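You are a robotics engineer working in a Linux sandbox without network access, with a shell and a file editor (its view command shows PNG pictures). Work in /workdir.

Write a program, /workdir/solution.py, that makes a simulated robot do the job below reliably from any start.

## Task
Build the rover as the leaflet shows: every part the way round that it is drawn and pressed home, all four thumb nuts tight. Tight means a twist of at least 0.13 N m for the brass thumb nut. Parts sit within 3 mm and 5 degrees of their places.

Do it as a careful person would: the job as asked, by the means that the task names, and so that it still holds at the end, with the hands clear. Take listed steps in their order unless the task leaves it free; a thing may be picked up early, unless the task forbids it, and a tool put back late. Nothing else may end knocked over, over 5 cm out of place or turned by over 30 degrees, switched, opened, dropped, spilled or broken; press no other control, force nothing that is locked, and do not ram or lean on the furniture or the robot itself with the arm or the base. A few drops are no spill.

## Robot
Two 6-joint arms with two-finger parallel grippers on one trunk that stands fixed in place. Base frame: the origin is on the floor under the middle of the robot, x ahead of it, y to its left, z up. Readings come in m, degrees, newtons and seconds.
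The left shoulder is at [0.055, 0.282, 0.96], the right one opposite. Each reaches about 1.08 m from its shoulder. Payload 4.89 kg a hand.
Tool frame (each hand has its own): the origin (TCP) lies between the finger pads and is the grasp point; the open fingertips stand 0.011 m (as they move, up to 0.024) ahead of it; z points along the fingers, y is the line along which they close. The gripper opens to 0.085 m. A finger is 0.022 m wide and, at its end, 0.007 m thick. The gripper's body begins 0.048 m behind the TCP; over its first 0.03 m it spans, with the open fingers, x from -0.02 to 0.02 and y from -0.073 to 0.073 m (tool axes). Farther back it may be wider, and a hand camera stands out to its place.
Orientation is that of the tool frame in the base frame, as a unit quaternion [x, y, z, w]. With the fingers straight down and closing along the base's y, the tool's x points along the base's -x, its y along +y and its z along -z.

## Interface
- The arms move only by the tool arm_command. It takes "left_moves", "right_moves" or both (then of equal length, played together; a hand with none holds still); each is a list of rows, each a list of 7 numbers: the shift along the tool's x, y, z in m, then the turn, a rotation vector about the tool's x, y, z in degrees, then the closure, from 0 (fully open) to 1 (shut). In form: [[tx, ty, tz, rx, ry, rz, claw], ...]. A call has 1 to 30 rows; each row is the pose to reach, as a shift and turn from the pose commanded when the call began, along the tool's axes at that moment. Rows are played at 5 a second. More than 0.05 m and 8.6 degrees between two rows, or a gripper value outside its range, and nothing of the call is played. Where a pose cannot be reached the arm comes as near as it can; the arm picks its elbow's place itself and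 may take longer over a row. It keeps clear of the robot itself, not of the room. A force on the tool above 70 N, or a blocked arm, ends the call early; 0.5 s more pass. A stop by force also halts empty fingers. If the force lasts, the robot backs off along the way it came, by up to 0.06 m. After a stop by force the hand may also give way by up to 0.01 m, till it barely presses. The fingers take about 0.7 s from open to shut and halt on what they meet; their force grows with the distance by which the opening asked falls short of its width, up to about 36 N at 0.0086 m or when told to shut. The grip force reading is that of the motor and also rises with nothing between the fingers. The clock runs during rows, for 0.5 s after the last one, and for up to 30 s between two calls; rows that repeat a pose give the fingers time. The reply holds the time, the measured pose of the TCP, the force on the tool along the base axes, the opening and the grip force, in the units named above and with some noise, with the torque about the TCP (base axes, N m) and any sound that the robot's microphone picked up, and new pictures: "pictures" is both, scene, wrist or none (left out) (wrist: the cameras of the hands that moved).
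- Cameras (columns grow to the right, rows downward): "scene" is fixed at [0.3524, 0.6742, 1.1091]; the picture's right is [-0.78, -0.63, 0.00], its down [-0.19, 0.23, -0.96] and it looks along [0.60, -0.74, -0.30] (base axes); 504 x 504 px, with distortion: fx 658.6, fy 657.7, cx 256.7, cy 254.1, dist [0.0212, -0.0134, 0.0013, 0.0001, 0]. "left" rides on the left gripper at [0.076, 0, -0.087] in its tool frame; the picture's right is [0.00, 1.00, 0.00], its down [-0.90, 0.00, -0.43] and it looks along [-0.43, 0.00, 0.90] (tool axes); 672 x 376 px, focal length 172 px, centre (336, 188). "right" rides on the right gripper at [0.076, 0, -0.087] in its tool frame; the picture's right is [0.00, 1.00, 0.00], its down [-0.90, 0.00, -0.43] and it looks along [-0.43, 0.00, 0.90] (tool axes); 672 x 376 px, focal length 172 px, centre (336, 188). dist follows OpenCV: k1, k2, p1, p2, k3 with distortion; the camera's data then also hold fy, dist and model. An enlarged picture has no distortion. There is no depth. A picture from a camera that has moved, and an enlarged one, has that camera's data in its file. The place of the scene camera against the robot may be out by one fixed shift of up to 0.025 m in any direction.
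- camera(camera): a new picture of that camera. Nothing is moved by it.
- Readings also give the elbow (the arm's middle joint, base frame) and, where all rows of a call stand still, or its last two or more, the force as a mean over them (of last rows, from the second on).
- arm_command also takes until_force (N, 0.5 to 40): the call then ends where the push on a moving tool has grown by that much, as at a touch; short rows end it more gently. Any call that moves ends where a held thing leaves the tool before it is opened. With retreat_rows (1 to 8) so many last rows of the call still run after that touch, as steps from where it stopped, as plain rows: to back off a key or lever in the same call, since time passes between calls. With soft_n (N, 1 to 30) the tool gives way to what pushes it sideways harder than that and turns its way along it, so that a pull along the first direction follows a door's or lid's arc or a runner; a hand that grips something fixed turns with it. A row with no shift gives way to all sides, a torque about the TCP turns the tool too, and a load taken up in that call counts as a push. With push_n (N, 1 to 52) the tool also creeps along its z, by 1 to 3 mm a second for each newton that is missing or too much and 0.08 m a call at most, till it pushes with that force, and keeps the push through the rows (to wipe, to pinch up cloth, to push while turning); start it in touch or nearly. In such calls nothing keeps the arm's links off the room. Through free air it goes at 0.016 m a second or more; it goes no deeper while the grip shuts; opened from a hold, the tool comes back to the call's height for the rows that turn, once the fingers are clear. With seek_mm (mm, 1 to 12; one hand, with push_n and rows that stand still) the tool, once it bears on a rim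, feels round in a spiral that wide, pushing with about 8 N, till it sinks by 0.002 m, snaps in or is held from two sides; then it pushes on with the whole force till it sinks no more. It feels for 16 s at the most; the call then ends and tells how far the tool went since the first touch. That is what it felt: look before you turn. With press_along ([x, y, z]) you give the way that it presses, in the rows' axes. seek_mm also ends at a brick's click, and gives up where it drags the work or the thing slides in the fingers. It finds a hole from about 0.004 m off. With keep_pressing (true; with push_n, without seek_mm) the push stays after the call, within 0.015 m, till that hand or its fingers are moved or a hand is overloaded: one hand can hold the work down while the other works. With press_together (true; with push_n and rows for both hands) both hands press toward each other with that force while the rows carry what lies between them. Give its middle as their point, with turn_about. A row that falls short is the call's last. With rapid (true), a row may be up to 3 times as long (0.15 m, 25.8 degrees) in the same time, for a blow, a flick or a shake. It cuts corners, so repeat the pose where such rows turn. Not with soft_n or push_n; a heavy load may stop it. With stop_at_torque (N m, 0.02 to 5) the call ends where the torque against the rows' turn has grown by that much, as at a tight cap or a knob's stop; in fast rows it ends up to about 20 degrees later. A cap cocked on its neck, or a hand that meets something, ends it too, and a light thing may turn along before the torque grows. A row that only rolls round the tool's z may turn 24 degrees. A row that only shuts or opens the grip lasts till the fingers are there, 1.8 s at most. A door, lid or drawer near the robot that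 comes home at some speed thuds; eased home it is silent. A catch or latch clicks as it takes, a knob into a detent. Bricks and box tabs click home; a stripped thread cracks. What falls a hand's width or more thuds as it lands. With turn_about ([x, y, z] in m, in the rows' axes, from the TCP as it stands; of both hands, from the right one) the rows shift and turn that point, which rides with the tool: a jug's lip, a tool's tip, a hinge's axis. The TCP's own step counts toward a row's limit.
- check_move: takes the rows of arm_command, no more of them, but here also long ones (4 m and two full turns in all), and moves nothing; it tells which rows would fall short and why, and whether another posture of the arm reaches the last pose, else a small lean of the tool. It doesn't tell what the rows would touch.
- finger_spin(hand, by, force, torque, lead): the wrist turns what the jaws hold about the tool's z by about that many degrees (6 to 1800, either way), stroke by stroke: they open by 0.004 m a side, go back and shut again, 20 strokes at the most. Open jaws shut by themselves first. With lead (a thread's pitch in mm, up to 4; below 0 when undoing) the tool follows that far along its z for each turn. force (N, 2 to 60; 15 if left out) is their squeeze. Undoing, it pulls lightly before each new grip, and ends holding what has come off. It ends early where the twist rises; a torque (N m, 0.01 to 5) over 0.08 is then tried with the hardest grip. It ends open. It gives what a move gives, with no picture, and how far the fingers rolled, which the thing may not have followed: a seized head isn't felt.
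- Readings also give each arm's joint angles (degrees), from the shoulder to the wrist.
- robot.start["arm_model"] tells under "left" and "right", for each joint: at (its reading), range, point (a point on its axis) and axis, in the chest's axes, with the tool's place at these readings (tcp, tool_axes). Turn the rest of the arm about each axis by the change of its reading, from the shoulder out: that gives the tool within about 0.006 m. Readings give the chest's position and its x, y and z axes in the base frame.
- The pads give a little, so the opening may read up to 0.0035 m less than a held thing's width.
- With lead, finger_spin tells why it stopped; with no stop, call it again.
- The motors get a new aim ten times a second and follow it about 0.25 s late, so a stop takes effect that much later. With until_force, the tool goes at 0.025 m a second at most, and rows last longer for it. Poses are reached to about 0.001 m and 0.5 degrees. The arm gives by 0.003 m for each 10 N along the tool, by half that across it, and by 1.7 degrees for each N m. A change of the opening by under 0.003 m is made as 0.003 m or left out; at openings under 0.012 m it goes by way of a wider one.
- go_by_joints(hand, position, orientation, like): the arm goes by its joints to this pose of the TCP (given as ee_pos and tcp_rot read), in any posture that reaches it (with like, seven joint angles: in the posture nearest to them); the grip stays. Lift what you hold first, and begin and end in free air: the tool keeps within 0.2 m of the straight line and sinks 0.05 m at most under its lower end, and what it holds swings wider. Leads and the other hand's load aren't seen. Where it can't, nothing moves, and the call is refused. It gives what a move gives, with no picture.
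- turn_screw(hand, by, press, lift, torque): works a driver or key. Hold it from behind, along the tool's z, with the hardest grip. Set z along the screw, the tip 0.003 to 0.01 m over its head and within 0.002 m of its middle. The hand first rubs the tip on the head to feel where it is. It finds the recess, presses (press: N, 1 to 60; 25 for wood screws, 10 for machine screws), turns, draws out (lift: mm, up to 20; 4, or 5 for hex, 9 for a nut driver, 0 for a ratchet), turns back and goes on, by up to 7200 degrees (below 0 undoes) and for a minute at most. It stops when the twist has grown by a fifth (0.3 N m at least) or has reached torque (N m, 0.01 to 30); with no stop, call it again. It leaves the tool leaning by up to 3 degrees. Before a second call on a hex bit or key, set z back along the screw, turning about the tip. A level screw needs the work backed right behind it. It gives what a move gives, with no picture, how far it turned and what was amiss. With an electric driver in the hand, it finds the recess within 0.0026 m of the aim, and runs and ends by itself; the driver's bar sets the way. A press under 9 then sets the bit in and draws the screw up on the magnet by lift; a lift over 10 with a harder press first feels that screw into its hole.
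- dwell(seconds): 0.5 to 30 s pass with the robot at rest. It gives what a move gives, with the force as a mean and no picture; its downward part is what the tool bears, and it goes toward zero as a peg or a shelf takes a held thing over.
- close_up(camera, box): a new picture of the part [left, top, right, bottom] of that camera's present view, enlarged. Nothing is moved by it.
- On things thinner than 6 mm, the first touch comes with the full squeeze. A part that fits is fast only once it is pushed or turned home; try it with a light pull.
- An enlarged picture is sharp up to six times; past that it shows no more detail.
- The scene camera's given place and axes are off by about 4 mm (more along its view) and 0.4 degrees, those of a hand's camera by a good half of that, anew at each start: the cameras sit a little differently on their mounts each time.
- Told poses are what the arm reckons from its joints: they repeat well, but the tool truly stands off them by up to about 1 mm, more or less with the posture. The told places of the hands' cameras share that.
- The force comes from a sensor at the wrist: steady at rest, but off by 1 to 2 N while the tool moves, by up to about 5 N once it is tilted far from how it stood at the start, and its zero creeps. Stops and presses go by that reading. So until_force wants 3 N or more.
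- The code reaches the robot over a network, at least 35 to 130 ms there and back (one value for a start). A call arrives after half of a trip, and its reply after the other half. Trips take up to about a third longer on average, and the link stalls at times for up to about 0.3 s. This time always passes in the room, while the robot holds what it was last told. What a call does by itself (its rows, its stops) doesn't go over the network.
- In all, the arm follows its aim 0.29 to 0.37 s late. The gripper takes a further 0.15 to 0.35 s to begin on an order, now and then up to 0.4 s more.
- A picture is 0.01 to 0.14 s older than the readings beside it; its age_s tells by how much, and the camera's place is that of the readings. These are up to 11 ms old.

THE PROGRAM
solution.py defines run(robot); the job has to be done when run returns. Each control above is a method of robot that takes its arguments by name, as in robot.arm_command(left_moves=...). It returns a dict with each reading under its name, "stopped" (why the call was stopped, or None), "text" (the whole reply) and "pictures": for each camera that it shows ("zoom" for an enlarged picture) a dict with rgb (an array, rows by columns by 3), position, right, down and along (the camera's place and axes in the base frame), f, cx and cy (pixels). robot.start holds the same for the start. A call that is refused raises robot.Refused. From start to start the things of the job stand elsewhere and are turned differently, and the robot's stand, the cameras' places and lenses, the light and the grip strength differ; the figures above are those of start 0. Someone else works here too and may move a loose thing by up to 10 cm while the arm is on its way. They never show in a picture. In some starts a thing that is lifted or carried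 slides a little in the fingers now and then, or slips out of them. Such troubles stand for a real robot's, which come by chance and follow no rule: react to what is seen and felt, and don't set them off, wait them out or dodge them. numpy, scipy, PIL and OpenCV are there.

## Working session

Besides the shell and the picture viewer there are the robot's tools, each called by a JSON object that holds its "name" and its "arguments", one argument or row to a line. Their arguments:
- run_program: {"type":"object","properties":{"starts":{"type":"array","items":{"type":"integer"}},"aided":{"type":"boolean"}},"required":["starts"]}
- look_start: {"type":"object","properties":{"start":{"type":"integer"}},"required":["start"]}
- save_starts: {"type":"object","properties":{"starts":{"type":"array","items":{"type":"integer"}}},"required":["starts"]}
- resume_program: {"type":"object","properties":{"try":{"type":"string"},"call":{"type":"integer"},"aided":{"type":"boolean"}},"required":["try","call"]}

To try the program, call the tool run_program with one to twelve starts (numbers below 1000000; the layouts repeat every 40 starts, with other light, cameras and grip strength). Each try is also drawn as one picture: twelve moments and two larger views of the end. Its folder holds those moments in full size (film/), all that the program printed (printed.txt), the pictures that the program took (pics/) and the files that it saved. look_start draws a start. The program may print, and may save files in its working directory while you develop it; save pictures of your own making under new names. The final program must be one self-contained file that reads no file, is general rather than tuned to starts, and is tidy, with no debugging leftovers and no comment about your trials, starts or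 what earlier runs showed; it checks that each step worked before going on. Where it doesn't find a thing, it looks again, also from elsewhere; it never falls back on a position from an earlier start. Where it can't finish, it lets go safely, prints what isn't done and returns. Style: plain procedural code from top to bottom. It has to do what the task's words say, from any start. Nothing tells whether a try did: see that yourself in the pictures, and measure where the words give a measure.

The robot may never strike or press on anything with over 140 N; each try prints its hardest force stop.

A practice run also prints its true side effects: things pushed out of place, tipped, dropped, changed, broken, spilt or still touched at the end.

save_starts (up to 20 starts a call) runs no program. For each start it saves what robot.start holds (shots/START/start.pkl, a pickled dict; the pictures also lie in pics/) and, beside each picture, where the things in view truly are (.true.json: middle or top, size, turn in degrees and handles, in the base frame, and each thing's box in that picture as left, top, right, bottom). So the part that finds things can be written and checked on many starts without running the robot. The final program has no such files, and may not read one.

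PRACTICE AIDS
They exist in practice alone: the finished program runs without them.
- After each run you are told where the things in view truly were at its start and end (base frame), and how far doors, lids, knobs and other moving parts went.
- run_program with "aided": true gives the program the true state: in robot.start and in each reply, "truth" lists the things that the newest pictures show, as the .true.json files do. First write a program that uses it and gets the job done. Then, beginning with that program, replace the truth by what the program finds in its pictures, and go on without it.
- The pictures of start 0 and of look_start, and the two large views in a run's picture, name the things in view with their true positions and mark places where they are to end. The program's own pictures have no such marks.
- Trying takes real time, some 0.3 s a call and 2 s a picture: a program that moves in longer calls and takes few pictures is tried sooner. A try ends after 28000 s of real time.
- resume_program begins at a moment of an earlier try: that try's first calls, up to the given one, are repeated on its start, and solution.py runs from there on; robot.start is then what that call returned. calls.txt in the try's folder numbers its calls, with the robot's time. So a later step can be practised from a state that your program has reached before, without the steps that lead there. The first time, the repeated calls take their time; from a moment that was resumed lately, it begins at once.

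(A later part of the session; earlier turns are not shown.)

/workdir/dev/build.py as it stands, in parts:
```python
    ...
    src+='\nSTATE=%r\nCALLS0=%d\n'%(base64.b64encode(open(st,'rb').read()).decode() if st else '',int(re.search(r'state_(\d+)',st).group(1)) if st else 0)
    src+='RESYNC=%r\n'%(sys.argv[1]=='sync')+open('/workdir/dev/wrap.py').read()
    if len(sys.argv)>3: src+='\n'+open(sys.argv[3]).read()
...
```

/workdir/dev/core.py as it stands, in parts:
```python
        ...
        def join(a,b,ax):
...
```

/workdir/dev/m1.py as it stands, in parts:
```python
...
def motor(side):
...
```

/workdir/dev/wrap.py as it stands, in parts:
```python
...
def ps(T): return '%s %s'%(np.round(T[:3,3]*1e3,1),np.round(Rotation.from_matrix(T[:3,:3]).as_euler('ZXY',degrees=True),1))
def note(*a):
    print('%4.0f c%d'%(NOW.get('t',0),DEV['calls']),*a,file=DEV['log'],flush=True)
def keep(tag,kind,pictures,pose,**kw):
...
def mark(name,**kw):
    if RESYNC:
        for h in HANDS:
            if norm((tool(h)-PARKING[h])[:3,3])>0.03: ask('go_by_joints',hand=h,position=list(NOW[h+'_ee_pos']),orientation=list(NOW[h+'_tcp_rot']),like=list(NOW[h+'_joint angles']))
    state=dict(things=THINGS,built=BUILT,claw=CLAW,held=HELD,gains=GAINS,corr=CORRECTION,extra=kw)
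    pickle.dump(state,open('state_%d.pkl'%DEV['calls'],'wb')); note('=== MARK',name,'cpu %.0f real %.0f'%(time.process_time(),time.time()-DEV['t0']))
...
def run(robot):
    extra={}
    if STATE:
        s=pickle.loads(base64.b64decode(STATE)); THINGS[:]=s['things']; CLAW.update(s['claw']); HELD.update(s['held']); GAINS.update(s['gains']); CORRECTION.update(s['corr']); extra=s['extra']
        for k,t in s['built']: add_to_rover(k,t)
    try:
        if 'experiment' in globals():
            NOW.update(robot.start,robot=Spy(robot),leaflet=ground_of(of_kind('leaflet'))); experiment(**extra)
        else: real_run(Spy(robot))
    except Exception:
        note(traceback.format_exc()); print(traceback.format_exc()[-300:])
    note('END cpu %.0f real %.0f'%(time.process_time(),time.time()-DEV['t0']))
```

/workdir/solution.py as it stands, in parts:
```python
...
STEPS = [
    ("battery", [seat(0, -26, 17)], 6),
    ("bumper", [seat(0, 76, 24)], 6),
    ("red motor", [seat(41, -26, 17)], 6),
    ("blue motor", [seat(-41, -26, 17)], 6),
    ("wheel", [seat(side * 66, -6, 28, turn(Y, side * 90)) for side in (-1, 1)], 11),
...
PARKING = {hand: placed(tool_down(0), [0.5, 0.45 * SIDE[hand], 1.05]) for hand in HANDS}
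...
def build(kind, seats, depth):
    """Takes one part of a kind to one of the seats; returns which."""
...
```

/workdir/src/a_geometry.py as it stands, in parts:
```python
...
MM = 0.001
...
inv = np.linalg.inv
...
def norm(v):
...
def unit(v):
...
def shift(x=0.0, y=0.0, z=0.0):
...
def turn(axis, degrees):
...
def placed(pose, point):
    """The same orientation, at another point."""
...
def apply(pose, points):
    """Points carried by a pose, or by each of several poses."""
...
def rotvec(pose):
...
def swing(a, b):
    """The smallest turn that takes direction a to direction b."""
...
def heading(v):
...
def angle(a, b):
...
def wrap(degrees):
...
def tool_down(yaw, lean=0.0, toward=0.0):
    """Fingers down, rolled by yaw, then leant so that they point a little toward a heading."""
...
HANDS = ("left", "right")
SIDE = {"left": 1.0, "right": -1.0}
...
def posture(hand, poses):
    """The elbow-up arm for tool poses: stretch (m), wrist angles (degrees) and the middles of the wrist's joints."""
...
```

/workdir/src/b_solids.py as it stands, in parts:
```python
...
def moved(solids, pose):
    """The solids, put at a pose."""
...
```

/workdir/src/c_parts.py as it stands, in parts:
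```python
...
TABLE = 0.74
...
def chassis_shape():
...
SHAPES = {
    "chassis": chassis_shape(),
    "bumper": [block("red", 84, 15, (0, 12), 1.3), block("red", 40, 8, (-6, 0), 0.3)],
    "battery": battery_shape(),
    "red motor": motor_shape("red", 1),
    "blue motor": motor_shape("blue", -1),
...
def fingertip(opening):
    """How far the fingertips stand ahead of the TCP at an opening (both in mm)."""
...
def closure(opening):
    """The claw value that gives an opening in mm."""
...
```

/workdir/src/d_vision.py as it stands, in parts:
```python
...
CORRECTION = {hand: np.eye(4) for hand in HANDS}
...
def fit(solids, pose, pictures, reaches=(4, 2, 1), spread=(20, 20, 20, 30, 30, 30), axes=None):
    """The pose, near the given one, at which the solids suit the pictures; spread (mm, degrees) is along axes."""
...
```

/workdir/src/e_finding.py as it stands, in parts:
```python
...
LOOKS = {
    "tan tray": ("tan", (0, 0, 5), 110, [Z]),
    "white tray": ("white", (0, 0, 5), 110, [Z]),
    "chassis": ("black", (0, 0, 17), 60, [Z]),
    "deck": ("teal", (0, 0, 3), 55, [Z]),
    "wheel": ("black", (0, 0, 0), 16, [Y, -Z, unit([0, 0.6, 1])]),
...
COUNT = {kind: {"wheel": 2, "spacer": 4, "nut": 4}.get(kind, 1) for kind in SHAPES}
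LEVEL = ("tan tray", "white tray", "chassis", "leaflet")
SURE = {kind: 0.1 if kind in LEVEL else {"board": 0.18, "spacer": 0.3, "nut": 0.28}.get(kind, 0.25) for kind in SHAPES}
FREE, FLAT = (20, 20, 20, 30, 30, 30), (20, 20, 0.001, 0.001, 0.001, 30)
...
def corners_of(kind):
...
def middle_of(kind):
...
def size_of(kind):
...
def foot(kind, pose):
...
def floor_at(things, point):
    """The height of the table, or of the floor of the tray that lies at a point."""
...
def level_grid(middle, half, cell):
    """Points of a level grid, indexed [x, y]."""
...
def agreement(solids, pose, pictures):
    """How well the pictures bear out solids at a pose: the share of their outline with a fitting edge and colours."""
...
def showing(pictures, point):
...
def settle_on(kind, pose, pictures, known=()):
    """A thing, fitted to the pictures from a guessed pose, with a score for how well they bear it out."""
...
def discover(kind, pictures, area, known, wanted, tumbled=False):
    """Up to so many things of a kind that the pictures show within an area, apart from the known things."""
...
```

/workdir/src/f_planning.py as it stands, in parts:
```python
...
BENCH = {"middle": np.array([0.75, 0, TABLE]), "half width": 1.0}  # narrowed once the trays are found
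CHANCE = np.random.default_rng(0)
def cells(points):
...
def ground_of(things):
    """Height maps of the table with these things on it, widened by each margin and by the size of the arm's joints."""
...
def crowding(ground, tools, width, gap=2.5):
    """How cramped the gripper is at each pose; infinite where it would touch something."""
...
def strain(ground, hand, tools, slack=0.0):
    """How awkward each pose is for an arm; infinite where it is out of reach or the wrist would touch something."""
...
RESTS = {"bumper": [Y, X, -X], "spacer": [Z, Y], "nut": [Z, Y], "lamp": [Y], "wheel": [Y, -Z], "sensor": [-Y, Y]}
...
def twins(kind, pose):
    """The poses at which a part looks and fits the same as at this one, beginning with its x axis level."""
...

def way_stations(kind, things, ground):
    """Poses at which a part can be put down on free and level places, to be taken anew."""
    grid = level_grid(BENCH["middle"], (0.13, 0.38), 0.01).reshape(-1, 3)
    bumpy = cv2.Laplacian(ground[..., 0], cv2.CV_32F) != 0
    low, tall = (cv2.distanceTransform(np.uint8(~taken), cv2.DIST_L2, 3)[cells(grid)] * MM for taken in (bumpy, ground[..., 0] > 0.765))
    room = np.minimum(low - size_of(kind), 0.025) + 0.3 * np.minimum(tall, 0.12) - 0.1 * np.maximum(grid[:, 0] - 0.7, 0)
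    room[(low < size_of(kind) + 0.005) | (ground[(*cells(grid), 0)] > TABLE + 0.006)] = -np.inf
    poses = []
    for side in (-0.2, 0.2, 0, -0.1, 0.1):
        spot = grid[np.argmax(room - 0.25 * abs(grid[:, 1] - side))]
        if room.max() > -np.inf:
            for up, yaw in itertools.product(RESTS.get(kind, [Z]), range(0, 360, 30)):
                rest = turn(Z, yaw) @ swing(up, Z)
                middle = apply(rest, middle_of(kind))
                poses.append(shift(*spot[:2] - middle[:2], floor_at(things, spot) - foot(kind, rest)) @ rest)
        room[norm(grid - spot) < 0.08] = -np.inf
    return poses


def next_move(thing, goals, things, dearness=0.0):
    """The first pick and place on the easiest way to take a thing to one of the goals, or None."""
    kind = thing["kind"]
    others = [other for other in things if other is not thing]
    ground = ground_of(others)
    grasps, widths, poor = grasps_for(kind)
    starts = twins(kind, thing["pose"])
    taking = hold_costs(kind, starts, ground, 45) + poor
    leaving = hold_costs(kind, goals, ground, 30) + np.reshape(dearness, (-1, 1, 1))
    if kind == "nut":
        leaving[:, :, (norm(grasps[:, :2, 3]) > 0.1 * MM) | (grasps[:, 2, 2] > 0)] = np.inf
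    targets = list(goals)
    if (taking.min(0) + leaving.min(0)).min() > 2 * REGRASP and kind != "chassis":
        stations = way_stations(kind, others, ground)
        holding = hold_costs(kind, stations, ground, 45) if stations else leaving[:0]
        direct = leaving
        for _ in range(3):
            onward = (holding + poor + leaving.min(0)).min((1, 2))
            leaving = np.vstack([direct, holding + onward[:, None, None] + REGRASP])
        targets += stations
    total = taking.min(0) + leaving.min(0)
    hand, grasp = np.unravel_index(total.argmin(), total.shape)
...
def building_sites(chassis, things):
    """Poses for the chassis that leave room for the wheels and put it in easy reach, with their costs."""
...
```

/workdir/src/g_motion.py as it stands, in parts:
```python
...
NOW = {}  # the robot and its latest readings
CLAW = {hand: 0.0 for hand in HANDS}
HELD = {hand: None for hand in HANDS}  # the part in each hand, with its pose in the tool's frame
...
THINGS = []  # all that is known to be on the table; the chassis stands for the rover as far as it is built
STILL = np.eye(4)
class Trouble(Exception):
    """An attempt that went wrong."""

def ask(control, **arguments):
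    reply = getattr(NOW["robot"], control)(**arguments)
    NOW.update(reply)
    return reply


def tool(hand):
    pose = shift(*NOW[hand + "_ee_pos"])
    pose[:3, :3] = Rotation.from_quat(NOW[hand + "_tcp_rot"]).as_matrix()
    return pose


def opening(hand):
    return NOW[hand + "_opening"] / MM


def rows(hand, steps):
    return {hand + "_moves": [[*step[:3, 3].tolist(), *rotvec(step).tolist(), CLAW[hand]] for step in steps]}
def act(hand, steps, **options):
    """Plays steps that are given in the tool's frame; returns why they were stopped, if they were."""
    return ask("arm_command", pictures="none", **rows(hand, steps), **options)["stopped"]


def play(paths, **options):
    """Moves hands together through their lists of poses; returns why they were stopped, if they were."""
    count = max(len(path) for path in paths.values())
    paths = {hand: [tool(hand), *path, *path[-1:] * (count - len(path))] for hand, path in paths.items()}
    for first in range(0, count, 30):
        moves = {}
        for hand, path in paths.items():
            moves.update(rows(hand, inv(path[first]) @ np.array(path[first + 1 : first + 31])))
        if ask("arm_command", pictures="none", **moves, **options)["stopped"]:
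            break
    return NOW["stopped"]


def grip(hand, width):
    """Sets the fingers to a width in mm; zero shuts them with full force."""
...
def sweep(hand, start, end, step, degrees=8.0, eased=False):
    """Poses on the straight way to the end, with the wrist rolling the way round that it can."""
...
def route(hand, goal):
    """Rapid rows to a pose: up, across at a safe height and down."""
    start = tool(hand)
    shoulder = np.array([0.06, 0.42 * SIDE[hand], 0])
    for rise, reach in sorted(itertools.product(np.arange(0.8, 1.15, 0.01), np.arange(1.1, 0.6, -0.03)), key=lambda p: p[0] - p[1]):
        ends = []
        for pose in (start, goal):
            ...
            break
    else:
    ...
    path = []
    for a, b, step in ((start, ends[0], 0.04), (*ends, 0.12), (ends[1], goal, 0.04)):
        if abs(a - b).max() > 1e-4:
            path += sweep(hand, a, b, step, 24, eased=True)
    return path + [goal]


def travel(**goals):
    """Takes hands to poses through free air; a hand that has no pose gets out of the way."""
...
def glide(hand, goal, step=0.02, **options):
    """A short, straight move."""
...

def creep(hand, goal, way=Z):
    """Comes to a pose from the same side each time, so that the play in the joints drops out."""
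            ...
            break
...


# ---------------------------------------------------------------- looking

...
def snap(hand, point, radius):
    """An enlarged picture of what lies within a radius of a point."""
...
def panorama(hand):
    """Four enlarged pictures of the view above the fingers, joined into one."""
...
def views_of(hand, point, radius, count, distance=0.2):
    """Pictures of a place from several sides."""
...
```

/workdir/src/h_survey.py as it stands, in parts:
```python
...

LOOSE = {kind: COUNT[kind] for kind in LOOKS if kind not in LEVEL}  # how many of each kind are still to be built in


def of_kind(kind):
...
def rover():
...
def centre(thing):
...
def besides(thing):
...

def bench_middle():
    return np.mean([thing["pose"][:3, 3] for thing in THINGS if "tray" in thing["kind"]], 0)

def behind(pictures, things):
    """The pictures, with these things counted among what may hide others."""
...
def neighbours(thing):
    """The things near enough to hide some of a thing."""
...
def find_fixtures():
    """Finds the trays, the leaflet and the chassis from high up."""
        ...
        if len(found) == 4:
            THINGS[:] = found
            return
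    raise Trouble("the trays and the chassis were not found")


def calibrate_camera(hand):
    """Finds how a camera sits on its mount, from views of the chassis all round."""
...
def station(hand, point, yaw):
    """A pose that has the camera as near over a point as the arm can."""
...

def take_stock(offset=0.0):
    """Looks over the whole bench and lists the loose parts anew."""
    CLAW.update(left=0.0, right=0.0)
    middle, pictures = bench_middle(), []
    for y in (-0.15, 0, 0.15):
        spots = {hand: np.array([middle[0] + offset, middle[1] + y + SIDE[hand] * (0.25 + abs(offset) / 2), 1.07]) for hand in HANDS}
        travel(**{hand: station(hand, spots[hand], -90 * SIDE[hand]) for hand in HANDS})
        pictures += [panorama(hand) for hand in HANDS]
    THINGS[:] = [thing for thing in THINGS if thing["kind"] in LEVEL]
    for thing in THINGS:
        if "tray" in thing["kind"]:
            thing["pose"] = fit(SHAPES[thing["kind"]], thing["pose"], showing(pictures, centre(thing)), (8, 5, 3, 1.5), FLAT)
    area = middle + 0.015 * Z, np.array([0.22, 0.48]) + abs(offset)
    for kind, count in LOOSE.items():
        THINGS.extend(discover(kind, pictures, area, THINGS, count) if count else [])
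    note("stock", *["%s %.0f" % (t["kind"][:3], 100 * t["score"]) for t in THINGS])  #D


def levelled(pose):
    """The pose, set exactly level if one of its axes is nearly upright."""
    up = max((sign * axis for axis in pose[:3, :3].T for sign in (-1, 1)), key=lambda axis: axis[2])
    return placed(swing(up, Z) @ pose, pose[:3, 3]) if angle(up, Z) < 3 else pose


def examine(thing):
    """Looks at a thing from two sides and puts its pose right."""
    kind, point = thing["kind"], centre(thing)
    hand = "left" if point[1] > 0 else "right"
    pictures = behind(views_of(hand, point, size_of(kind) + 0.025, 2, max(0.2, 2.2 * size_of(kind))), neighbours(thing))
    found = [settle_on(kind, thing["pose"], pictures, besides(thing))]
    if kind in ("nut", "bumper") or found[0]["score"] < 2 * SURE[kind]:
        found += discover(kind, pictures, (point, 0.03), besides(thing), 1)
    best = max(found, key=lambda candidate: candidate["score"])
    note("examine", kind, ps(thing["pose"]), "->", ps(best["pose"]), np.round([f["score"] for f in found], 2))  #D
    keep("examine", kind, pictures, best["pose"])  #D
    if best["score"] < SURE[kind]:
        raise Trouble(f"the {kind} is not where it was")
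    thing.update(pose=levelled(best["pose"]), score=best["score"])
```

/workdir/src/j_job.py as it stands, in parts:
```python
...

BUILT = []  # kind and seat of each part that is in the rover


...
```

```bash
cd /workdir; cat > dev/ed.py <<'E'
def sub(p, a, b, new):
    s=open(p).read(); i=s.index(a); j=s.index(b,i) if b else len(s); open(p,'w').write(s[:i]+new+s[j:])
def rep(p, a, b):
    s=open(p).read(); assert s.count(a)==1,(s.count(a),a); open(p,'w').write(s.replace(a,b))
E
python - <<'E'
import sys; sys.path.insert(0,'dev')
from ed import *
p='src/g_motion.py'
sub(p,'def ask(','def tool(','''def ask(control, **arguments):
    """Calls one of the robot's controls, keeps the readings and sees that no part has got away."""
    try:
        NOW.update(getattr(NOW["robot"], control)(**arguments))
    except NOW["robot"].Refused as refusal:
        raise Trouble(f"the robot refused: {refusal}") from None
    NOW["snapped"] = NOW.get("snapped") or "heard: snap" in NOW["text"]
    for hand, load in HELD.items():
        if load and opening(hand) < load["width"] - 4:
            load["width"] = opening(hand)
            HELD[hand] = load if opening(hand) > 2 else None
            NOW["lost at"] = placed(tool(hand), [*tool(hand)[:2, 3], TABLE + 0.02])[:3, 3]
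            raise Trouble(f"the {load['kind']} slipped in the fingers")
    return NOW["stopped"]


''')
rep(p,'''    return ask("arm_command", pictures="none", **rows(hand, steps), **options)["stopped"]''','''    return ask("arm_command", pictures="none", **rows(hand, steps), **options)''')
rep(p,'''**moves, **options)["stopped"]:''','''**moves, **options):''')
rep(p,'''    for a, b, step in ((start, ends[0], 0.04), (*ends, 0.12), (ends[1], goal, 0.04)):
        if abs(a - b).max() > 1e-4:
            path += sweep(hand, a, b, step, 24, eased=True)''','''    for a, b, step in ((start, ends[0], 0.04), (*ends, 0.06 if HELD[hand] else 0.12), (ends[1], goal, 0.04)):
        if abs(a - b).max() > 1e-4:
            path += sweep(hand, a, b, step, 24, eased=True)''')
sub(p,'def creep(','# ---------------------------------------------------------------- looking','''def feel_along(hand, poses, force):
    """Goes slowly through poses, till the tool touches something with a force."""
    starts = [tool(hand), *poses]
    return play({hand: [pose for a, b in zip(starts, poses) for pose in sweep(hand, a, b, 0.005, 3)]}, until_force=force)


''')

p='src/f_planning.py'
sub(p,'def way_stations(','def next_move(','''def way_stations(kind, things, ground, spins):
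    """Poses with these orientations at which a part can be put down on free and level places, to be taken anew."""
    grid = level_grid(BENCH["middle"], (0.13, 0.38), 0.01).reshape(-1, 3)
    bumpy = cv2.Laplacian(ground[..., 0], cv2.CV_32F) != 0
    low, tall = (cv2.distanceTransform(np.uint8(~taken), cv2.DIST_L2, 3)[cells(grid)] * MM for taken in (bumpy, ground[..., 0] > 0.765))
    room = np.minimum(low - size_of(kind), 0.025) + 0.3 * np.minimum(tall, 0.12) - 0.1 * np.maximum(grid[:, 0] - 0.7, 0)
    room[(low < min(size_of(kind) + 0.005, 0.05)) | (ground[(*cells(grid), 0)] > TABLE + 0.006)] = -np.inf
    poses = []
    for side in (-0.2, 0.2, 0, -0.1, 0.1):
        spot = grid[np.argmax(room - 0.25 * abs(grid[:, 1] - side))]
        if room.max() > -np.inf:
            for spin, yaw in itertools.product(spins, range(0, 360, 30)):
                rest = placed(turn(Z, yaw) @ spin, 0)
                middle = apply(rest, middle_of(kind))
                poses.append(shift(*spot[:2] - middle[:2], floor_at(things, spot) - foot(kind, rest)) @ rest)
        room[norm(grid - spot) < 0.08] = -np.inf
    return poses


''')
rep(p,"stations = way_stations(kind, others, ground)","stations = way_stations(kind, others, ground, [swing(up, Z) for up in RESTS.get(kind, [Z])])")
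rep(p,'''def next_move(thing, goals, things, dearness=0.0):
    """The first pick and place on the easiest way to take a thing to one of the goals, or None."""''','''def next_move(thing, goals, things, dearness=0.0, variety=0.0):
    """The first pick and place on the easiest way to take a thing to one of the goals; variety shuffles the grasps."""''')
rep(p,'''    starts = twins(kind, thing["pose"])
''','''    poor = poor + variety * CHANCE.random(len(poor))
    starts = twins(kind, thing["pose"])
''')

p='src/h_survey.py'
rep(p,'''LOOSE = {kind: COUNT[kind] for kind in LOOKS if kind not in LEVEL}  # how many of each kind are still to be built in
''','''BUILT = []  # kind and seat of each part that is in the rover
''')
sub(p,'def bench_middle(','def behind(','''def built_in():
    return [{"kind": kind, "pose": rover()["pose"] @ seat} for kind, seat in BUILT]


def still_loose(kind):
    return COUNT[kind] - [built for built, _ in BUILT].count(kind)


''')
rep(p,'''            THINGS[:] = found
            return
''','''            THINGS[:] = found
            BENCH.update({"middle": (found[0]["pose"] + found[2]["pose"])[:3, 3] / 2, "half width": 0.6})
            return
''')
sub(p,'def take_stock(','','''def take_stock(offset=0.0):
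    """Looks over the whole bench; keeps the things that are still in their places and finds the others anew."""
    CLAW.update(left=0.0, right=0.0)
    middle, pictures = BENCH["middle"], []
    for y in (-0.15, 0, 0.15):
        spots = {hand: np.array([middle[0] + offset, middle[1] + y + SIDE[hand] * (0.25 + abs(offset) / 2), 1.07]) for hand in HANDS}
        travel(**{hand: station(hand, spots[hand], -90 * SIDE[hand]) for hand in HANDS})
        pictures += [panorama(hand) for hand in HANDS]
    area = middle + 0.015 * Z, np.array([0.22, 0.48]) + abs(offset)
    earlier = [thing for thing in THINGS if thing["kind"] not in LEVEL]
    THINGS[:] = [thing for thing in THINGS if thing["kind"] in LEVEL]
    for thing in THINGS:
        if "tray" in thing["kind"]:
            thing["pose"] = fit(SHAPES[thing["kind"]], thing["pose"], showing(pictures, centre(thing)), (8, 5, 3, 1.5), FLAT)
    found = [settle_on("chassis", rover()["pose"], pictures), *discover("chassis", pictures, area, [], 1)]
    rover()["pose"] = max(found, key=lambda thing: thing["score"])["pose"]
    keep("stock", "chassis", pictures, rover()["pose"], earlier=earlier)  #D
    note("rover in stock", ps(rover()["pose"]), np.round([thing["score"] for thing in found], 2))  #D
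    for thing in earlier:
        views = behind(showing(pictures, centre(thing)), neighbours(thing))
        pose = fit(SHAPES[thing["kind"]], thing["pose"], views, (1.5, 1), (1, 1, 1, 2, 2, 2))
        if agreement(SHAPES[thing["kind"]], pose, views) > max(SURE[thing["kind"]], 0.8 * min(thing["score"], 0.5)):
            THINGS.append(thing)
    for kind in LOOKS:
        if kind not in LEVEL and still_loose(kind) > len(of_kind(kind)):
            THINGS.extend(discover(kind, pictures, area, THINGS + built_in(), still_loose(kind) - len(of_kind(kind))))
    note("stock", *["%s %.0f" % (t["kind"][:3], 100 * t["score"]) for t in THINGS])  #D


def search(kind):
    """Looks closely for a part that may lie any way up: where it left the fingers, and on the rover."""
    for point in (NOW.get("lost at", BENCH["middle"]), centre(rover())):
        if not of_kind(kind):
            pictures = behind(views_of(nearer_hand(point), point, 0.11, 3, 0.24), [rover()])
            THINGS.extend(discover(kind, pictures, (point, 0.12), THINGS + built_in(), 1, tumbled=True))
            keep("search", kind, pictures, THINGS[-1]["pose"])  #D
    if not of_kind(kind):
        raise Trouble(f"the {kind} was not found")


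def nearer_hand(point):
    return "left" if point[1] > 0 else "right"


def levelled(thing, pictures):
    """The thing, set exactly level if it is nearly so and the pictures allow it."""
    solids, pose = SHAPES[thing["kind"]], thing["pose"]
    up = max((sign * axis for axis in pose[:3, :3].T for sign in (-1, 1)), key=lambda axis: axis[2])
    level = fit(solids, placed(swing(up, Z) @ pose, pose[:3, 3]), pictures, (1.5, 1), (5, 5, 5, 0.001, 0.001, 5))
    suits = angle(up, Z) < 9 and agreement(solids, level, pictures) > 0.96 * thing["score"]
    return level if suits else pose


def examine(thing):
    """Looks at a thing from two sides and puts its pose right."""
    kind, point, known = thing["kind"], centre(thing), besides(thing) + built_in()
    pictures = views_of(nearer_hand(point), point, size_of(kind) + 0.025, 2, max(0.2, 2.2 * size_of(kind)))
    pictures = behind(pictures, neighbours(thing))
    found = [settle_on(kind, thing["pose"], pictures, known)]
    if kind in ("nut", "bumper") or found[0]["score"] < 2 * SURE[kind]:
        found += discover(kind, pictures, (point, 0.03), known, 1)
    if kind not in LEVEL and max(candidate["score"] for candidate in found) < 1.7 * SURE[kind]:
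        found += discover(kind, pictures, (point, 0.04), known, 1, tumbled=True)
    best = max(found, key=lambda candidate: candidate["score"])
    note("examine", kind, ps(thing["pose"]), "->", ps(levelled(best, pictures)), np.round([f["score"] for f in found], 2))  #D
    keep("examine", kind, pictures, best["pose"])  #D
    if best["score"] < SURE[kind]:
        THINGS[:] = THINGS if kind in LEVEL else besides(thing)
        raise Trouble(f"the {kind} is not where it was")
    thing.update(pose=levelled(best, pictures), score=best["score"])
''')
E
cat tmp/p_even.txt tmp/p_odd.txt | grep -v "^{" | sort -n | sed 's/([0-9/]*)//g' | cut -c1-220
```

```text
0: site 6.9 r12.3 [865.  19.] y30 |bat L4 |bum R20> L8 |red L5 |blu L4 |whe L3 R4 |spa L2 L3 L3 L4 |dec L5 |nut R3 R4 R4 R5 |boa R6 |sen R6 |lam R9 53s
1: site 4.3 l8.3 [784.  81.] y60 |bat L4 |bum R27> L18> L6 |red L4 |blu R7 |whe L3 R4 |spa L2 L3 L3 |dec L3 |nut R4 R3 R3 R4 |boa R3 |sen R15> L6 |lam R15> R6 70s
2: site 3.5 l7.0 [784.  85.] y0 |bat L4 |bum R6 |red L4 |blu R5 |whe L3 R3 |spa L3 L3 L2 L3 |dec L2 |nut R3 R3 R3 R15> L3 |boa R2 |sen R7 |lam R8 73s
3: site 3.0 r6.9 [773.  32.] y90 |bat L6 |bum R3 |red L4 |blu R4 |whe L3 R4 |spa L3 L2 L3 L4 |dec L3 |nut R2 R3 R2 R4 |boa R3 |sen NONE |lam NONE 70s
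4: site 2.8 r7.3 [798. -79.] y-90 |bat L6 |bum R3 |red L4 |blu R4 |whe L3 R3 |spa L3 L3 L3 L3 |dec L4 |nut R2 R4 R3 R4 |boa R2 |sen L7 |lam R9 68s
5: site 2.4 r6.4 [779. -25.] y0 |bat L6 |bum R3 |red L4 |blu R4 |whe L3 R3 |spa L2 L3 L3 L3 |dec L3 |nut R3 R2 R4 R4 |boa R3 |sen NONE |lam R8 64s
6: site 2.5 r7.3 [783. -61.] y-90 |bat L4 |bum R3 |red L4 |blu R4 |whe L3 R3 |spa L3 L3 L4 L3 |dec L3 |nut R4 R3 R3 R5 |boa R3 |sen R7 |lam R8 73s
7: site 4.2 l8.4 [826.  61.] y0 |bat L4 |bum R19> L7 |red L4 |blu R15> L4 |whe L3 R3 |spa L2 L5 L3 L5 |dec L4 |nut R13> R2 R3 R3 L3 |boa R3 |sen NONE |lam R16> R6 86s
8: site 3.3 r6.9 [735. -70.] y-75 |bat L4 |bum R18> R7 |red L4 |blu L3 |whe L3 R3 |spa L2 L3 L3 L3 |dec L3 |nut R3 R3 R4 R3 |boa R6 |sen R16> L6 |lam R8 87s
```

```bash
cd /workdir; cat > src/i_handling.py <<'E'


# ---------------------------------------------------------------- picking up and putting down

HOVER = 0.035


def way_out(pose):
    """The most upward direction in which the fingers slide off what they hold."""
    return unit(Z - pose[:3, 1] * pose[2, 1])


def raised(pose, height=HOVER):
    return shift(*height * way_out(pose)) @ pose


def loose_width(pose, width, things):
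    """How wide the fingers can stand round a width at a pose, among things."""
    ground = ground_of(things)
    return min(85, width + 2 * next((gap for gap in (7, 4.5) if crowding(ground, pose[None], width, gap)[0] < 4), 2.5))


def pick(thing, move):
    """Takes a thing as planned, after a last look from just above it."""
    hand, kind, grasp, width = move["hand"], thing["kind"], move["grasp"], move["width"]
    loose = loose_width(move["from"] @ grasp, width, THINGS)
    CLAW[hand] = closure(loose)
    travel(**{hand: raised(move["from"] @ grasp)})
    pictures = behind([snap(hand, centre(thing), size_of(kind) + 0.01)], neighbours(thing))
    pose = fit(SHAPES[kind], move["from"], pictures, (2.5, 1.5, 1), (1.5, 1.5, 0.4, 0.1, 0.1, 1))
    score = agreement(SHAPES[kind], pose, pictures)
    note("pick", kind, hand, "width", width, loose, "last look", ps(shift(*(pose - move["from"])[:3, 3])), "%.2f" % score)  #D
    keep("pick", kind, pictures, pose)  #D
    if score < 0.7 * SURE[kind]:
        raise Trouble(f"the {kind} is not where it was")
    goal = pose @ grasp
    feel_along(hand, [raised(goal, 0.022), goal], 6)
    if norm((tool(hand) - goal)[:3, 3]) < 2.5 * MM:
        grip(hand, 0)
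    off = inv(tool(hand)) @ goal
    note("gripped", ps(off), opening(hand))  #D
    if not (CLAW[hand] == 1 and -3.5 < opening(hand) - width < 2.5):
        grip(hand, max(loose, min(opening(hand) + 4, 85)))
        glide(hand, raised(tool(hand)))
        raise Trouble(f"the fingers missed the {kind}")
    THINGS[:] = THINGS if kind == "chassis" else besides(thing)
    in_hand = shift(off[0, 3], 0, off[2, 3]) @ turn(Y, rotvec(off)[1]) @ inv(grasp)
    HELD[hand] = {"kind": kind, "pose": in_hand, "expected": in_hand, "width": opening(hand)}
    glide(hand, shift(0, 0, HOVER) @ tool(hand), 0.012)


def held_pose(hand):
    return tool(hand) @ HELD[hand]["pose"]


def check_hold(hand, others=()):
    """Looks how the part sits in the fingers, and whether it has slid in them."""
    load, grasp = HELD[hand], tool(hand)
    kind, solids = load["kind"], SHAPES[load["kind"]]
    pictures = behind([snap(hand, apply(held_pose(hand), middle_of(kind)), 0.8 * size_of(kind) + 0.008)], others)
    pose = fit(solids, grasp @ load["expected"], pictures, (2, 1.2, 0.7), (0.5, 0.4, 0.2, 0.4, 0.8, 0.4), grasp)
    score = agreement(solids, pose, pictures)
    starts = [shift(0, 0, drop) @ grasp @ turn(Y, tip) @ load["expected"] for drop in (0, -0.004, -0.008) for tip in (0, -12, 12)]
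    slid = [fit(solids, start, pictures, (5, 3, 1.5, 1), (4, 0.4, 4, 0.4, 12, 0.4), grasp) for start in starts]
    slid_score, slid_pose = max(((agreement(solids, other, pictures), other) for other in slid), key=lambda entry: entry[0])
    note("hold", kind, ps(hand_change(grasp, pose, load)), "%.2f" % score, "slid", ps(hand_change(grasp, slid_pose, load)), "%.2f" % slid_score)  #D
    keep("hold", kind, pictures, pose, prior=grasp @ load["expected"], slid=slid_pose, tool=grasp)  #D
    if slid_score > 1.1 * score + 0.02:
        pose, score, load["expected"] = slid_pose, slid_score, inv(grasp) @ slid_pose
    if score < 0.7 * SURE[kind]:
        raise Trouble(f"the {kind} has turned in the fingers")
    load["pose"] = inv(grasp) @ pose


def release(hand):
    """Opens the fingers and lifts them off; returns the thing as it was left."""
    thing = {"kind": HELD[hand]["kind"], "pose": held_pose(hand), "score": 1.0}
    HELD[hand] = None
    others = besides(rover()) if thing["kind"] == "chassis" else THINGS
    grip(hand, loose_width(tool(hand), round(opening(hand)), others + [thing]))
    glide(hand, raised(tool(hand), 0.045), 0.012)
    return thing


def lower(hand, goal):
    """Lowers the held part onto a place and leaves it there."""
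    target = goal @ inv(HELD[hand]["pose"])
    feel_along(hand, [raised(target, height) for height in (0.018, 0.003, 0.0015, 0, -0.0015)], 8)
    note("put down", ps(shift(*(held_pose(hand) - goal)[:3, 3])))  #D
    thing = release(hand)
    if thing["kind"] == "chassis":
        rover().update(thing)
    else:
        THINGS.append(thing)


def put_down(hand, goal):
    travel(**{hand: raised(goal @ inv(HELD[hand]["pose"]), 0.025)})
    check_hold(hand)
    lower(hand, goal)


def set_aside(hand):
    """Lays the held part down, the way up that it is, wherever there is room."""
    load, ground = HELD[hand], ground_of(THINGS)
    goals = np.array(way_stations(load["kind"], THINGS, ground, [held_pose(hand)]) + [placed(held_pose(hand), [0.6, 0, 0.76])])
    tools = goals @ inv(load["pose"])
    costs = strain(ground, hand, tools) + np.minimum(crowding(ground, tools, round(load["width"])), 10)
    best = np.argmin(costs + norm(tools[:, :3, 3] - tool(hand)[:3, 3]) * 3)
    travel(**{hand: raised(tools[best], 0.04)})
    lower(hand, goals[best])


# ---------------------------------------------------------------- fitting parts into the rover


def find_rover(hand, seat, reaches, others=()):
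    """Puts the rover's pose right by a look at one of its seats from where the hand is."""
    others = [{"kind": HELD[hand]["kind"], "pose": held_pose(hand)}] if HELD[hand] else others
    pictures = behind([snap(hand, apply(rover()["pose"], seat[:3, 3]), 0.06)], others)
    pose = fit(SHAPES["chassis"], rover()["pose"], pictures, reaches, (5, 5, 0.7, 0.15, 0.15, 3))
    score = agreement(SHAPES["chassis"], pose, pictures)
    note("rover", ps(pose), "%.2f" % score)  #D
    keep("rover", "chassis", pictures, pose, prior=rover()["pose"], others=list(others))  #D
    if score < 0.05:
        raise Trouble("the rover is not where it was")
    rover()["pose"] = placed(turn(Z, heading(pose[:3, 0])), pose[:3, 3])


def short_of(hand, goal, seat):
    """Where the held part is from its goal, along the seat's axes in mm."""
    return (rover()["pose"] @ seat)[:3, :3].T @ (held_pose(hand) - rover()["pose"] @ goal)[:3, 3] / MM


def press(hand, way, force, rows=6, **options):
    """Pushes against a direction with a force."""
    return act(hand, [STILL] * rows, push_n=force, press_along=(-way @ tool(hand)[:3, :3]).tolist(), **options)


def line_up(hand, goal, seat, gap):
    """The tool's pose that has the held part so far out of its seat."""
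    return rover()["pose"] @ shift(*gap * seat[:3, 2]) @ goal @ inv(HELD[hand]["pose"])


def aim(hand, goal, seat, reaches):
    """Looks at the held part and at its seat, and sees that the hand can still bring them together."""
    check_hold(hand, [rover()])
    find_rover(hand, seat, reaches)
    ground, last = ground_of(THINGS), line_up(hand, goal, seat, 0.002)[None]
    if strain(ground, hand, last, 1.0)[0] + crowding(ground, last, round(HELD[hand]["width"]), 0)[0] == np.inf:
        raise Trouble(f"the {HELD[hand]['kind']} cannot be put in as it is held")


def bring_to(hand, goal, seat, gap):
    """Carries the held part to a gap before its seat, looking at the rover before it comes near."""
    top = apply(rover()["pose"], corners_of("chassis"))[:, 2].max()
    low = line_up(hand, goal, seat, gap)
    height = max(0.005, top + 0.008 - foot(HELD[hand]["kind"], low @ HELD[hand]["pose"]))
    travel(**{hand: shift(0, 0, height) @ low})
    aim(hand, goal, seat, (6, 3, 1.5, 1))
    low = line_up(hand, goal, seat, gap)
    over = placed(low, [*low[:2, 3], tool(hand)[2, 3]])
    play({hand: sweep(hand, tool(hand), over, 0.01, 3) + sweep(hand, over, low, 0.015)})
    if height > 0.015 or angle(over[:3, 2], tool(hand)[:3, 2]) > 3:
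        aim(hand, goal, seat, (1.5, 1))
    note("lined up", short_of(hand, goal, seat))  #D


def slide_in(hand, goal, seat, depth):
    """Feels the held part into its seat, as far as it goes lightly."""
    kind, gap = HELD[hand]["kind"], (depth + 5) * MM
    bring_to(hand, goal, seat, gap)
    for _ in range(2):
        way = (rover()["pose"] @ seat)[:3, 2]
        feel_along(hand, [line_up(hand, goal, seat, out) for out in np.linspace(gap - 0.002, max(-0.5 * MM, gap - 0.016), 5)], 12)
        if kind == "wheel":
            find_rover(hand, seat, (10, 6, 3, 1.5, 1))
        note("went in", short_of(hand, goal, seat), NOW[hand + "_wrist_force"])  #D
        if short_of(hand, goal, seat)[2] > depth - 2.5 and kind != "wheel":
            press(hand, way, 10, seek_mm=3)
            note("sought", short_of(hand, goal, seat), NOW[hand + "_wrist_force"])  #D
        left = short_of(hand, goal, seat)[2]
        if left <= depth - 2.5:
            if left > 5 and kind != "wheel":
                feel_along(hand, [shift(*-way * (left + 0.5) * MM) @ tool(hand)], 12)
            return way
        glide(hand, line_up(hand, goal, seat, gap))
        aim(hand, goal, seat, (3, 1.5, 1))
    raise Trouble(f"the {kind} did not go in")


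def easiest(poses, width):
    """The hand and the pose, among these, that are the least awkward."""
    poses, ground = np.array(poses), ground_of(THINGS)
    room = crowding(ground, shift(0, 0, 0.004) @ poses, width, 0)
    costs = [strain(ground, hand, poses) + np.minimum(room, 20) + norm((tool(hand) - poses[0])[:3, 3]) * 3 for hand in HANDS]
    rolls = [abs(posture(hand, poses)["roll"] - posture(hand, tool(hand))["roll"]) / 200 for hand in HANDS]
    hand, index = np.unravel_index(np.argmin(np.add(costs, rolls)), (2, len(poses)))
    note("easiest", HANDS[hand], room[index], costs[hand][index])  #D
    return HANDS[hand], poses[index]


def fingertips_at(points):
    """Tool poses in the rover's frame that put the fingertips on one point or two (mm), and their opening."""
    first, last = np.array(points[0], float), np.array(points[-1], float)
    width = max(0, round(norm(first - last) - 7))
    poses = [swing(Y, first - last) @ tool_down(yaw) for yaw in (0, 180)] if width else [tool_down(yaw) for yaw in range(0, 360, 30)]
    return [shift(*(first + last) / 2 * MM) @ pose @ shift(0, 0, -fingertip(width) * MM) for pose in poses], width


def push_home(points):
    """Presses on the rover with the fingertips; a second point keeps it from tipping."""
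    poses, width = fingertips_at(points)
    hand, pose = easiest(rover()["pose"] @ np.array(poses), width)
    CLAW[hand] = closure(width)
    travel(**{hand: shift(0, 0, 0.015) @ pose})
    feel_along(hand, [shift(0, 0, 0.002) @ pose], 8)
    press(hand, Z, 50, 10)
    note("pushed", ps(placed(tool(hand) @ inv(pose), (tool(hand) - pose)[:3, 3])))  #D
    glide(hand, shift(0, 0, 0.06) @ tool(hand))
    return hand


def pinch_home(seat):
    """Squeezes a wheel onto its motor, with one finger on the hub and one behind the motor."""
    side = np.sign(seat[0, 3])
    poses = [shift(side * 0.056, -0.006, (24.5 + fingertip(45)) * MM) @ tool_down(yaw) for yaw in (-90, 90)]
    hand, pose = easiest(rover()["pose"] @ np.array(poses), 56)
    CLAW[hand] = closure(57)
    travel(**{hand: shift(0, 0, 0.045) @ pose})
    find_rover(hand, seat, (3, 1.5, 1))
    feel_along(hand, [pose], 8)
    note("pinch at", ps(placed(tool(hand) @ inv(pose), (tool(hand) - pose)[:3, 3])))  #D
    grip(hand, 0)
    note("pinched", opening(hand), NOW[hand + "_gripper_force"])  #D
    act(hand, [STILL] * 5)  #D
    note("pinched", opening(hand), NOW[hand + "_gripper_force"])  #D
    grip(hand, 55)
    glide(hand, shift(0, 0, 0.05) @ tool(hand), 0.012)
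    return hand


def screw_on(hand, goal, seat):
    """Sets the held nut on its post and turns it down tight."""
    gap = 0.010
    bring_to(hand, goal, seat, gap)
    mark("nut over", hand=hand, goal=goal, seat=seat)  #D
    feel_along(hand, [line_up(hand, goal, seat, out * MM) for out in (8, 6, 4, 2)], 8)
    note("nut on", short_of(hand, goal, seat), NOW[hand + "_wrist_force"], ps(HELD[hand]["pose"]))  #D
    raise SystemError("stop")


def check_seated(hand, kind, seat):
    """How far (mm) a part stands out of its seat, by a look."""
    find_rover(hand, seat, (3, 1.5, 1), [{"kind": kind, "pose": rover()["pose"] @ seat}])
    home = rover()["pose"] @ seat
    pictures = behind([snap(hand, apply(home, middle_of(kind)), size_of(kind))], [rover()])
    pose = fit(SHAPES[kind], home, pictures, (3, 1.5, 1), (0.2, 0.2, 3, 2, 2, 0.5), home)
    score, off = agreement(SHAPES[kind], pose, pictures), inv(home) @ pose
    note("seated", ps(off), "%.2f" % score)  #D
    keep("seated", kind, pictures, pose, prior=home)  #D
    if score < 0.7 * SURE[kind] or off[2, 3] > 2 * MM:
        raise Trouble(f"the {kind} is not home")


# Where fingertips press a part home (mm, in the rover's frame).
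PUSH_POINTS = {
    "battery": [(0, -26, 34)],
    "bumper": [(0, 73, 36), (0, -19, 34)],
    "red motor": [(38, -18, 39.5)],
    "blue motor": [(-38, -18, 39.5)],
    "board": [(0, -8, 61.5)],
    "sensor": [(0, 58, 80), (0, -34, 70.6)],
    "lamp": [(0, -72, 75.6)],
}


def fit_part(hand, goal, seat, depth):
    """Puts the held part into its seat and presses it home."""
    kind, NOW["snapped"] = HELD[hand]["kind"], False
    if kind == "nut":
        screw_on(hand, goal, seat)
    else:
        way = slide_in(hand, goal, seat, depth)
        if kind in PUSH_POINTS and len(PUSH_POINTS[kind]) == 1:
            press(hand, way, 35)
        note("pressed", short_of(hand, goal, seat), NOW[hand + "_wrist_force"])  #D
        release(hand)
        if kind == "wheel":
            mark("wheel in", seat=seat)  #D
            hand = pinch_home(seat)
        elif kind in PUSH_POINTS and kind != "battery" and not NOW["snapped"]:
            hand = push_home(PUSH_POINTS[kind])
    check_seated(hand, kind, seat)
E
cat > src/j_job.py <<'E'


# ---------------------------------------------------------------- the job

TRIES = 7


def add_to_rover(kind, seat):
    BUILT.append((kind, seat))
    SHAPES["chassis"] = chassis_shape() + [solid for kind, seat in BUILT for solid in moved(SHAPES[kind], seat)]
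    corners_of.cache_clear()
    if kind == "deck":
        LOOKS["chassis"] = ("teal", (0, -8, 48), 55, [Z])


def get_bearings(failures):
    THINGS.clear()
    find_fixtures()
    for hand in HANDS:
        calibrate_camera(hand)
    take_stock()


def place_chassis(failures):
    """Sets the chassis where there is room to build."""
    chassis = rover()
    examine(chassis)
    sites, costs = building_sites(chassis, THINGS)
    move = next_move(chassis, sites, THINGS, costs, failures)
    if not move:
        raise Trouble("there is no room to build")
    note("site", costs[:3], ps(move["to"]), move["cost"])  #D
    if abs(move["to"] - chassis["pose"]).max() > 1e-6:
        pick(chassis, move)
        put_down(move["hand"], move["to"])


def add_part(failures, kind, seats, depth):
    """Builds one more part of a kind into the rover, putting it down to take it anew where that is needed."""
    seats = [seat for seat in seats if not any(np.array_equal(seat, taken) for _, taken in BUILT)]
    search(kind)
    thing = of_kind(kind)[failures % len(of_kind(kind))]
    for _ in range(4):
        examine(thing)
        goals = [(seat, twin) for seat in seats for twin in twins(kind, rover()["pose"] @ seat)]
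        move = next_move(thing, [goal for _, goal in goals], THINGS, variety=failures)
        if not move:
            break
        note("plan", move["hand"], "%.1f" % move["cost"], move["goal"], "tilts", [round(angle((move[k] @ move["grasp"])[:3, 2], -Z)) for k in ("from", "to")], ps(move["grasp"]))  #D
        pick(thing, move)
        if move["goal"] is not None:
            seat = goals[move["goal"]][0]
            mark("held", hand=move["hand"], goal=inv(rover()["pose"]) @ move["to"], seat=seat, depth=depth)  #D
            fit_part(move["hand"], inv(rover()["pose"]) @ move["to"], seat, depth)
            return add_to_rover(kind, seat)
        put_down(move["hand"], move["to"])
        thing = THINGS[-1]
    raise Trouble(f"there is no way to bring the {kind} to its seat")


def empty_hands():
    for hand in HANDS:
        if HELD[hand]:
            set_aside(hand)


def persist(step, *arguments):
    """Does a step; after a mishap, lays down what is held, looks over the bench and does the step again."""
    for failures in range(TRIES):
        try:
            empty_hands()
            if failures and step is not get_bearings:
                take_stock((0, 0, 0, 0.08, -0.08)[failures % 5])
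            return step(failures, *arguments)
        except Trouble as trouble:
            print("Mishap:", trouble)
            note("TROUBLE", trouble)  #D
            mark("trouble")  #D
    raise Trouble(f"it went wrong {TRIES} times")


def run(robot):
    NOW.update(robot.start, robot=robot, leaflet=ground_of([]))
    NOW["leaflet"] = ground_of(of_kind("leaflet"))  #D
    try:
        if not THINGS:  #D
            persist(get_bearings)  #D
            mark("stock")  #D
        if not BUILT and not rover().get("placed"):  #D
            persist(place_chassis)  #D
            rover()["placed"] = True  #D
            mark("chassis")  #D
        for kind, seats, depth in STEPS:
            while still_loose(kind):
                persist(add_part, kind, seats, depth)
                mark(kind)  #D
        print("The rover is built.")
    except Trouble as trouble:
        print(f"Stopped, as {trouble}. Not built in:", ", ".join(kind for kind, _, _ in STEPS if still_loose(kind)))
    try:
        empty_hands()
        travel()
    except Trouble as trouble:
        print("The hands are not clear:", trouble)
E
python - <<'E'
import sys; sys.path.insert(0,'dev')
from ed import *
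p='dev/wrap.py'
rep(p,"corr=CORRECTION,extra=kw)","corr=CORRECTION,extra=kw,bench=BENCH,lost=NOW.get('lost at'))")
rep(p,"extra=s['extra']\n","extra=s['extra']; BENCH.update(s['bench'])\n        if s['lost'] is not None: NOW['lost at']=s['lost']\n")
rep(p,"def note(*a):","def hand_change(g,pose,load):\n    a=inv(g)@pose; return placed(a@inv(load['expected']),(a-load['expected'])[:3,3])\ndef note(*a):")
rep(p,"if norm((tool(h)-PARKING[h])[:3,3])>0.03: ask(","if norm((tool(h)-PARKING[h])[:3,3])>0.03 and name!='trouble': ask(")
E
python dev/build.py sync; cat tmp/p_even.txt tmp/p_odd.txt | grep -v "^{" | wc -l
```

```text
12
```

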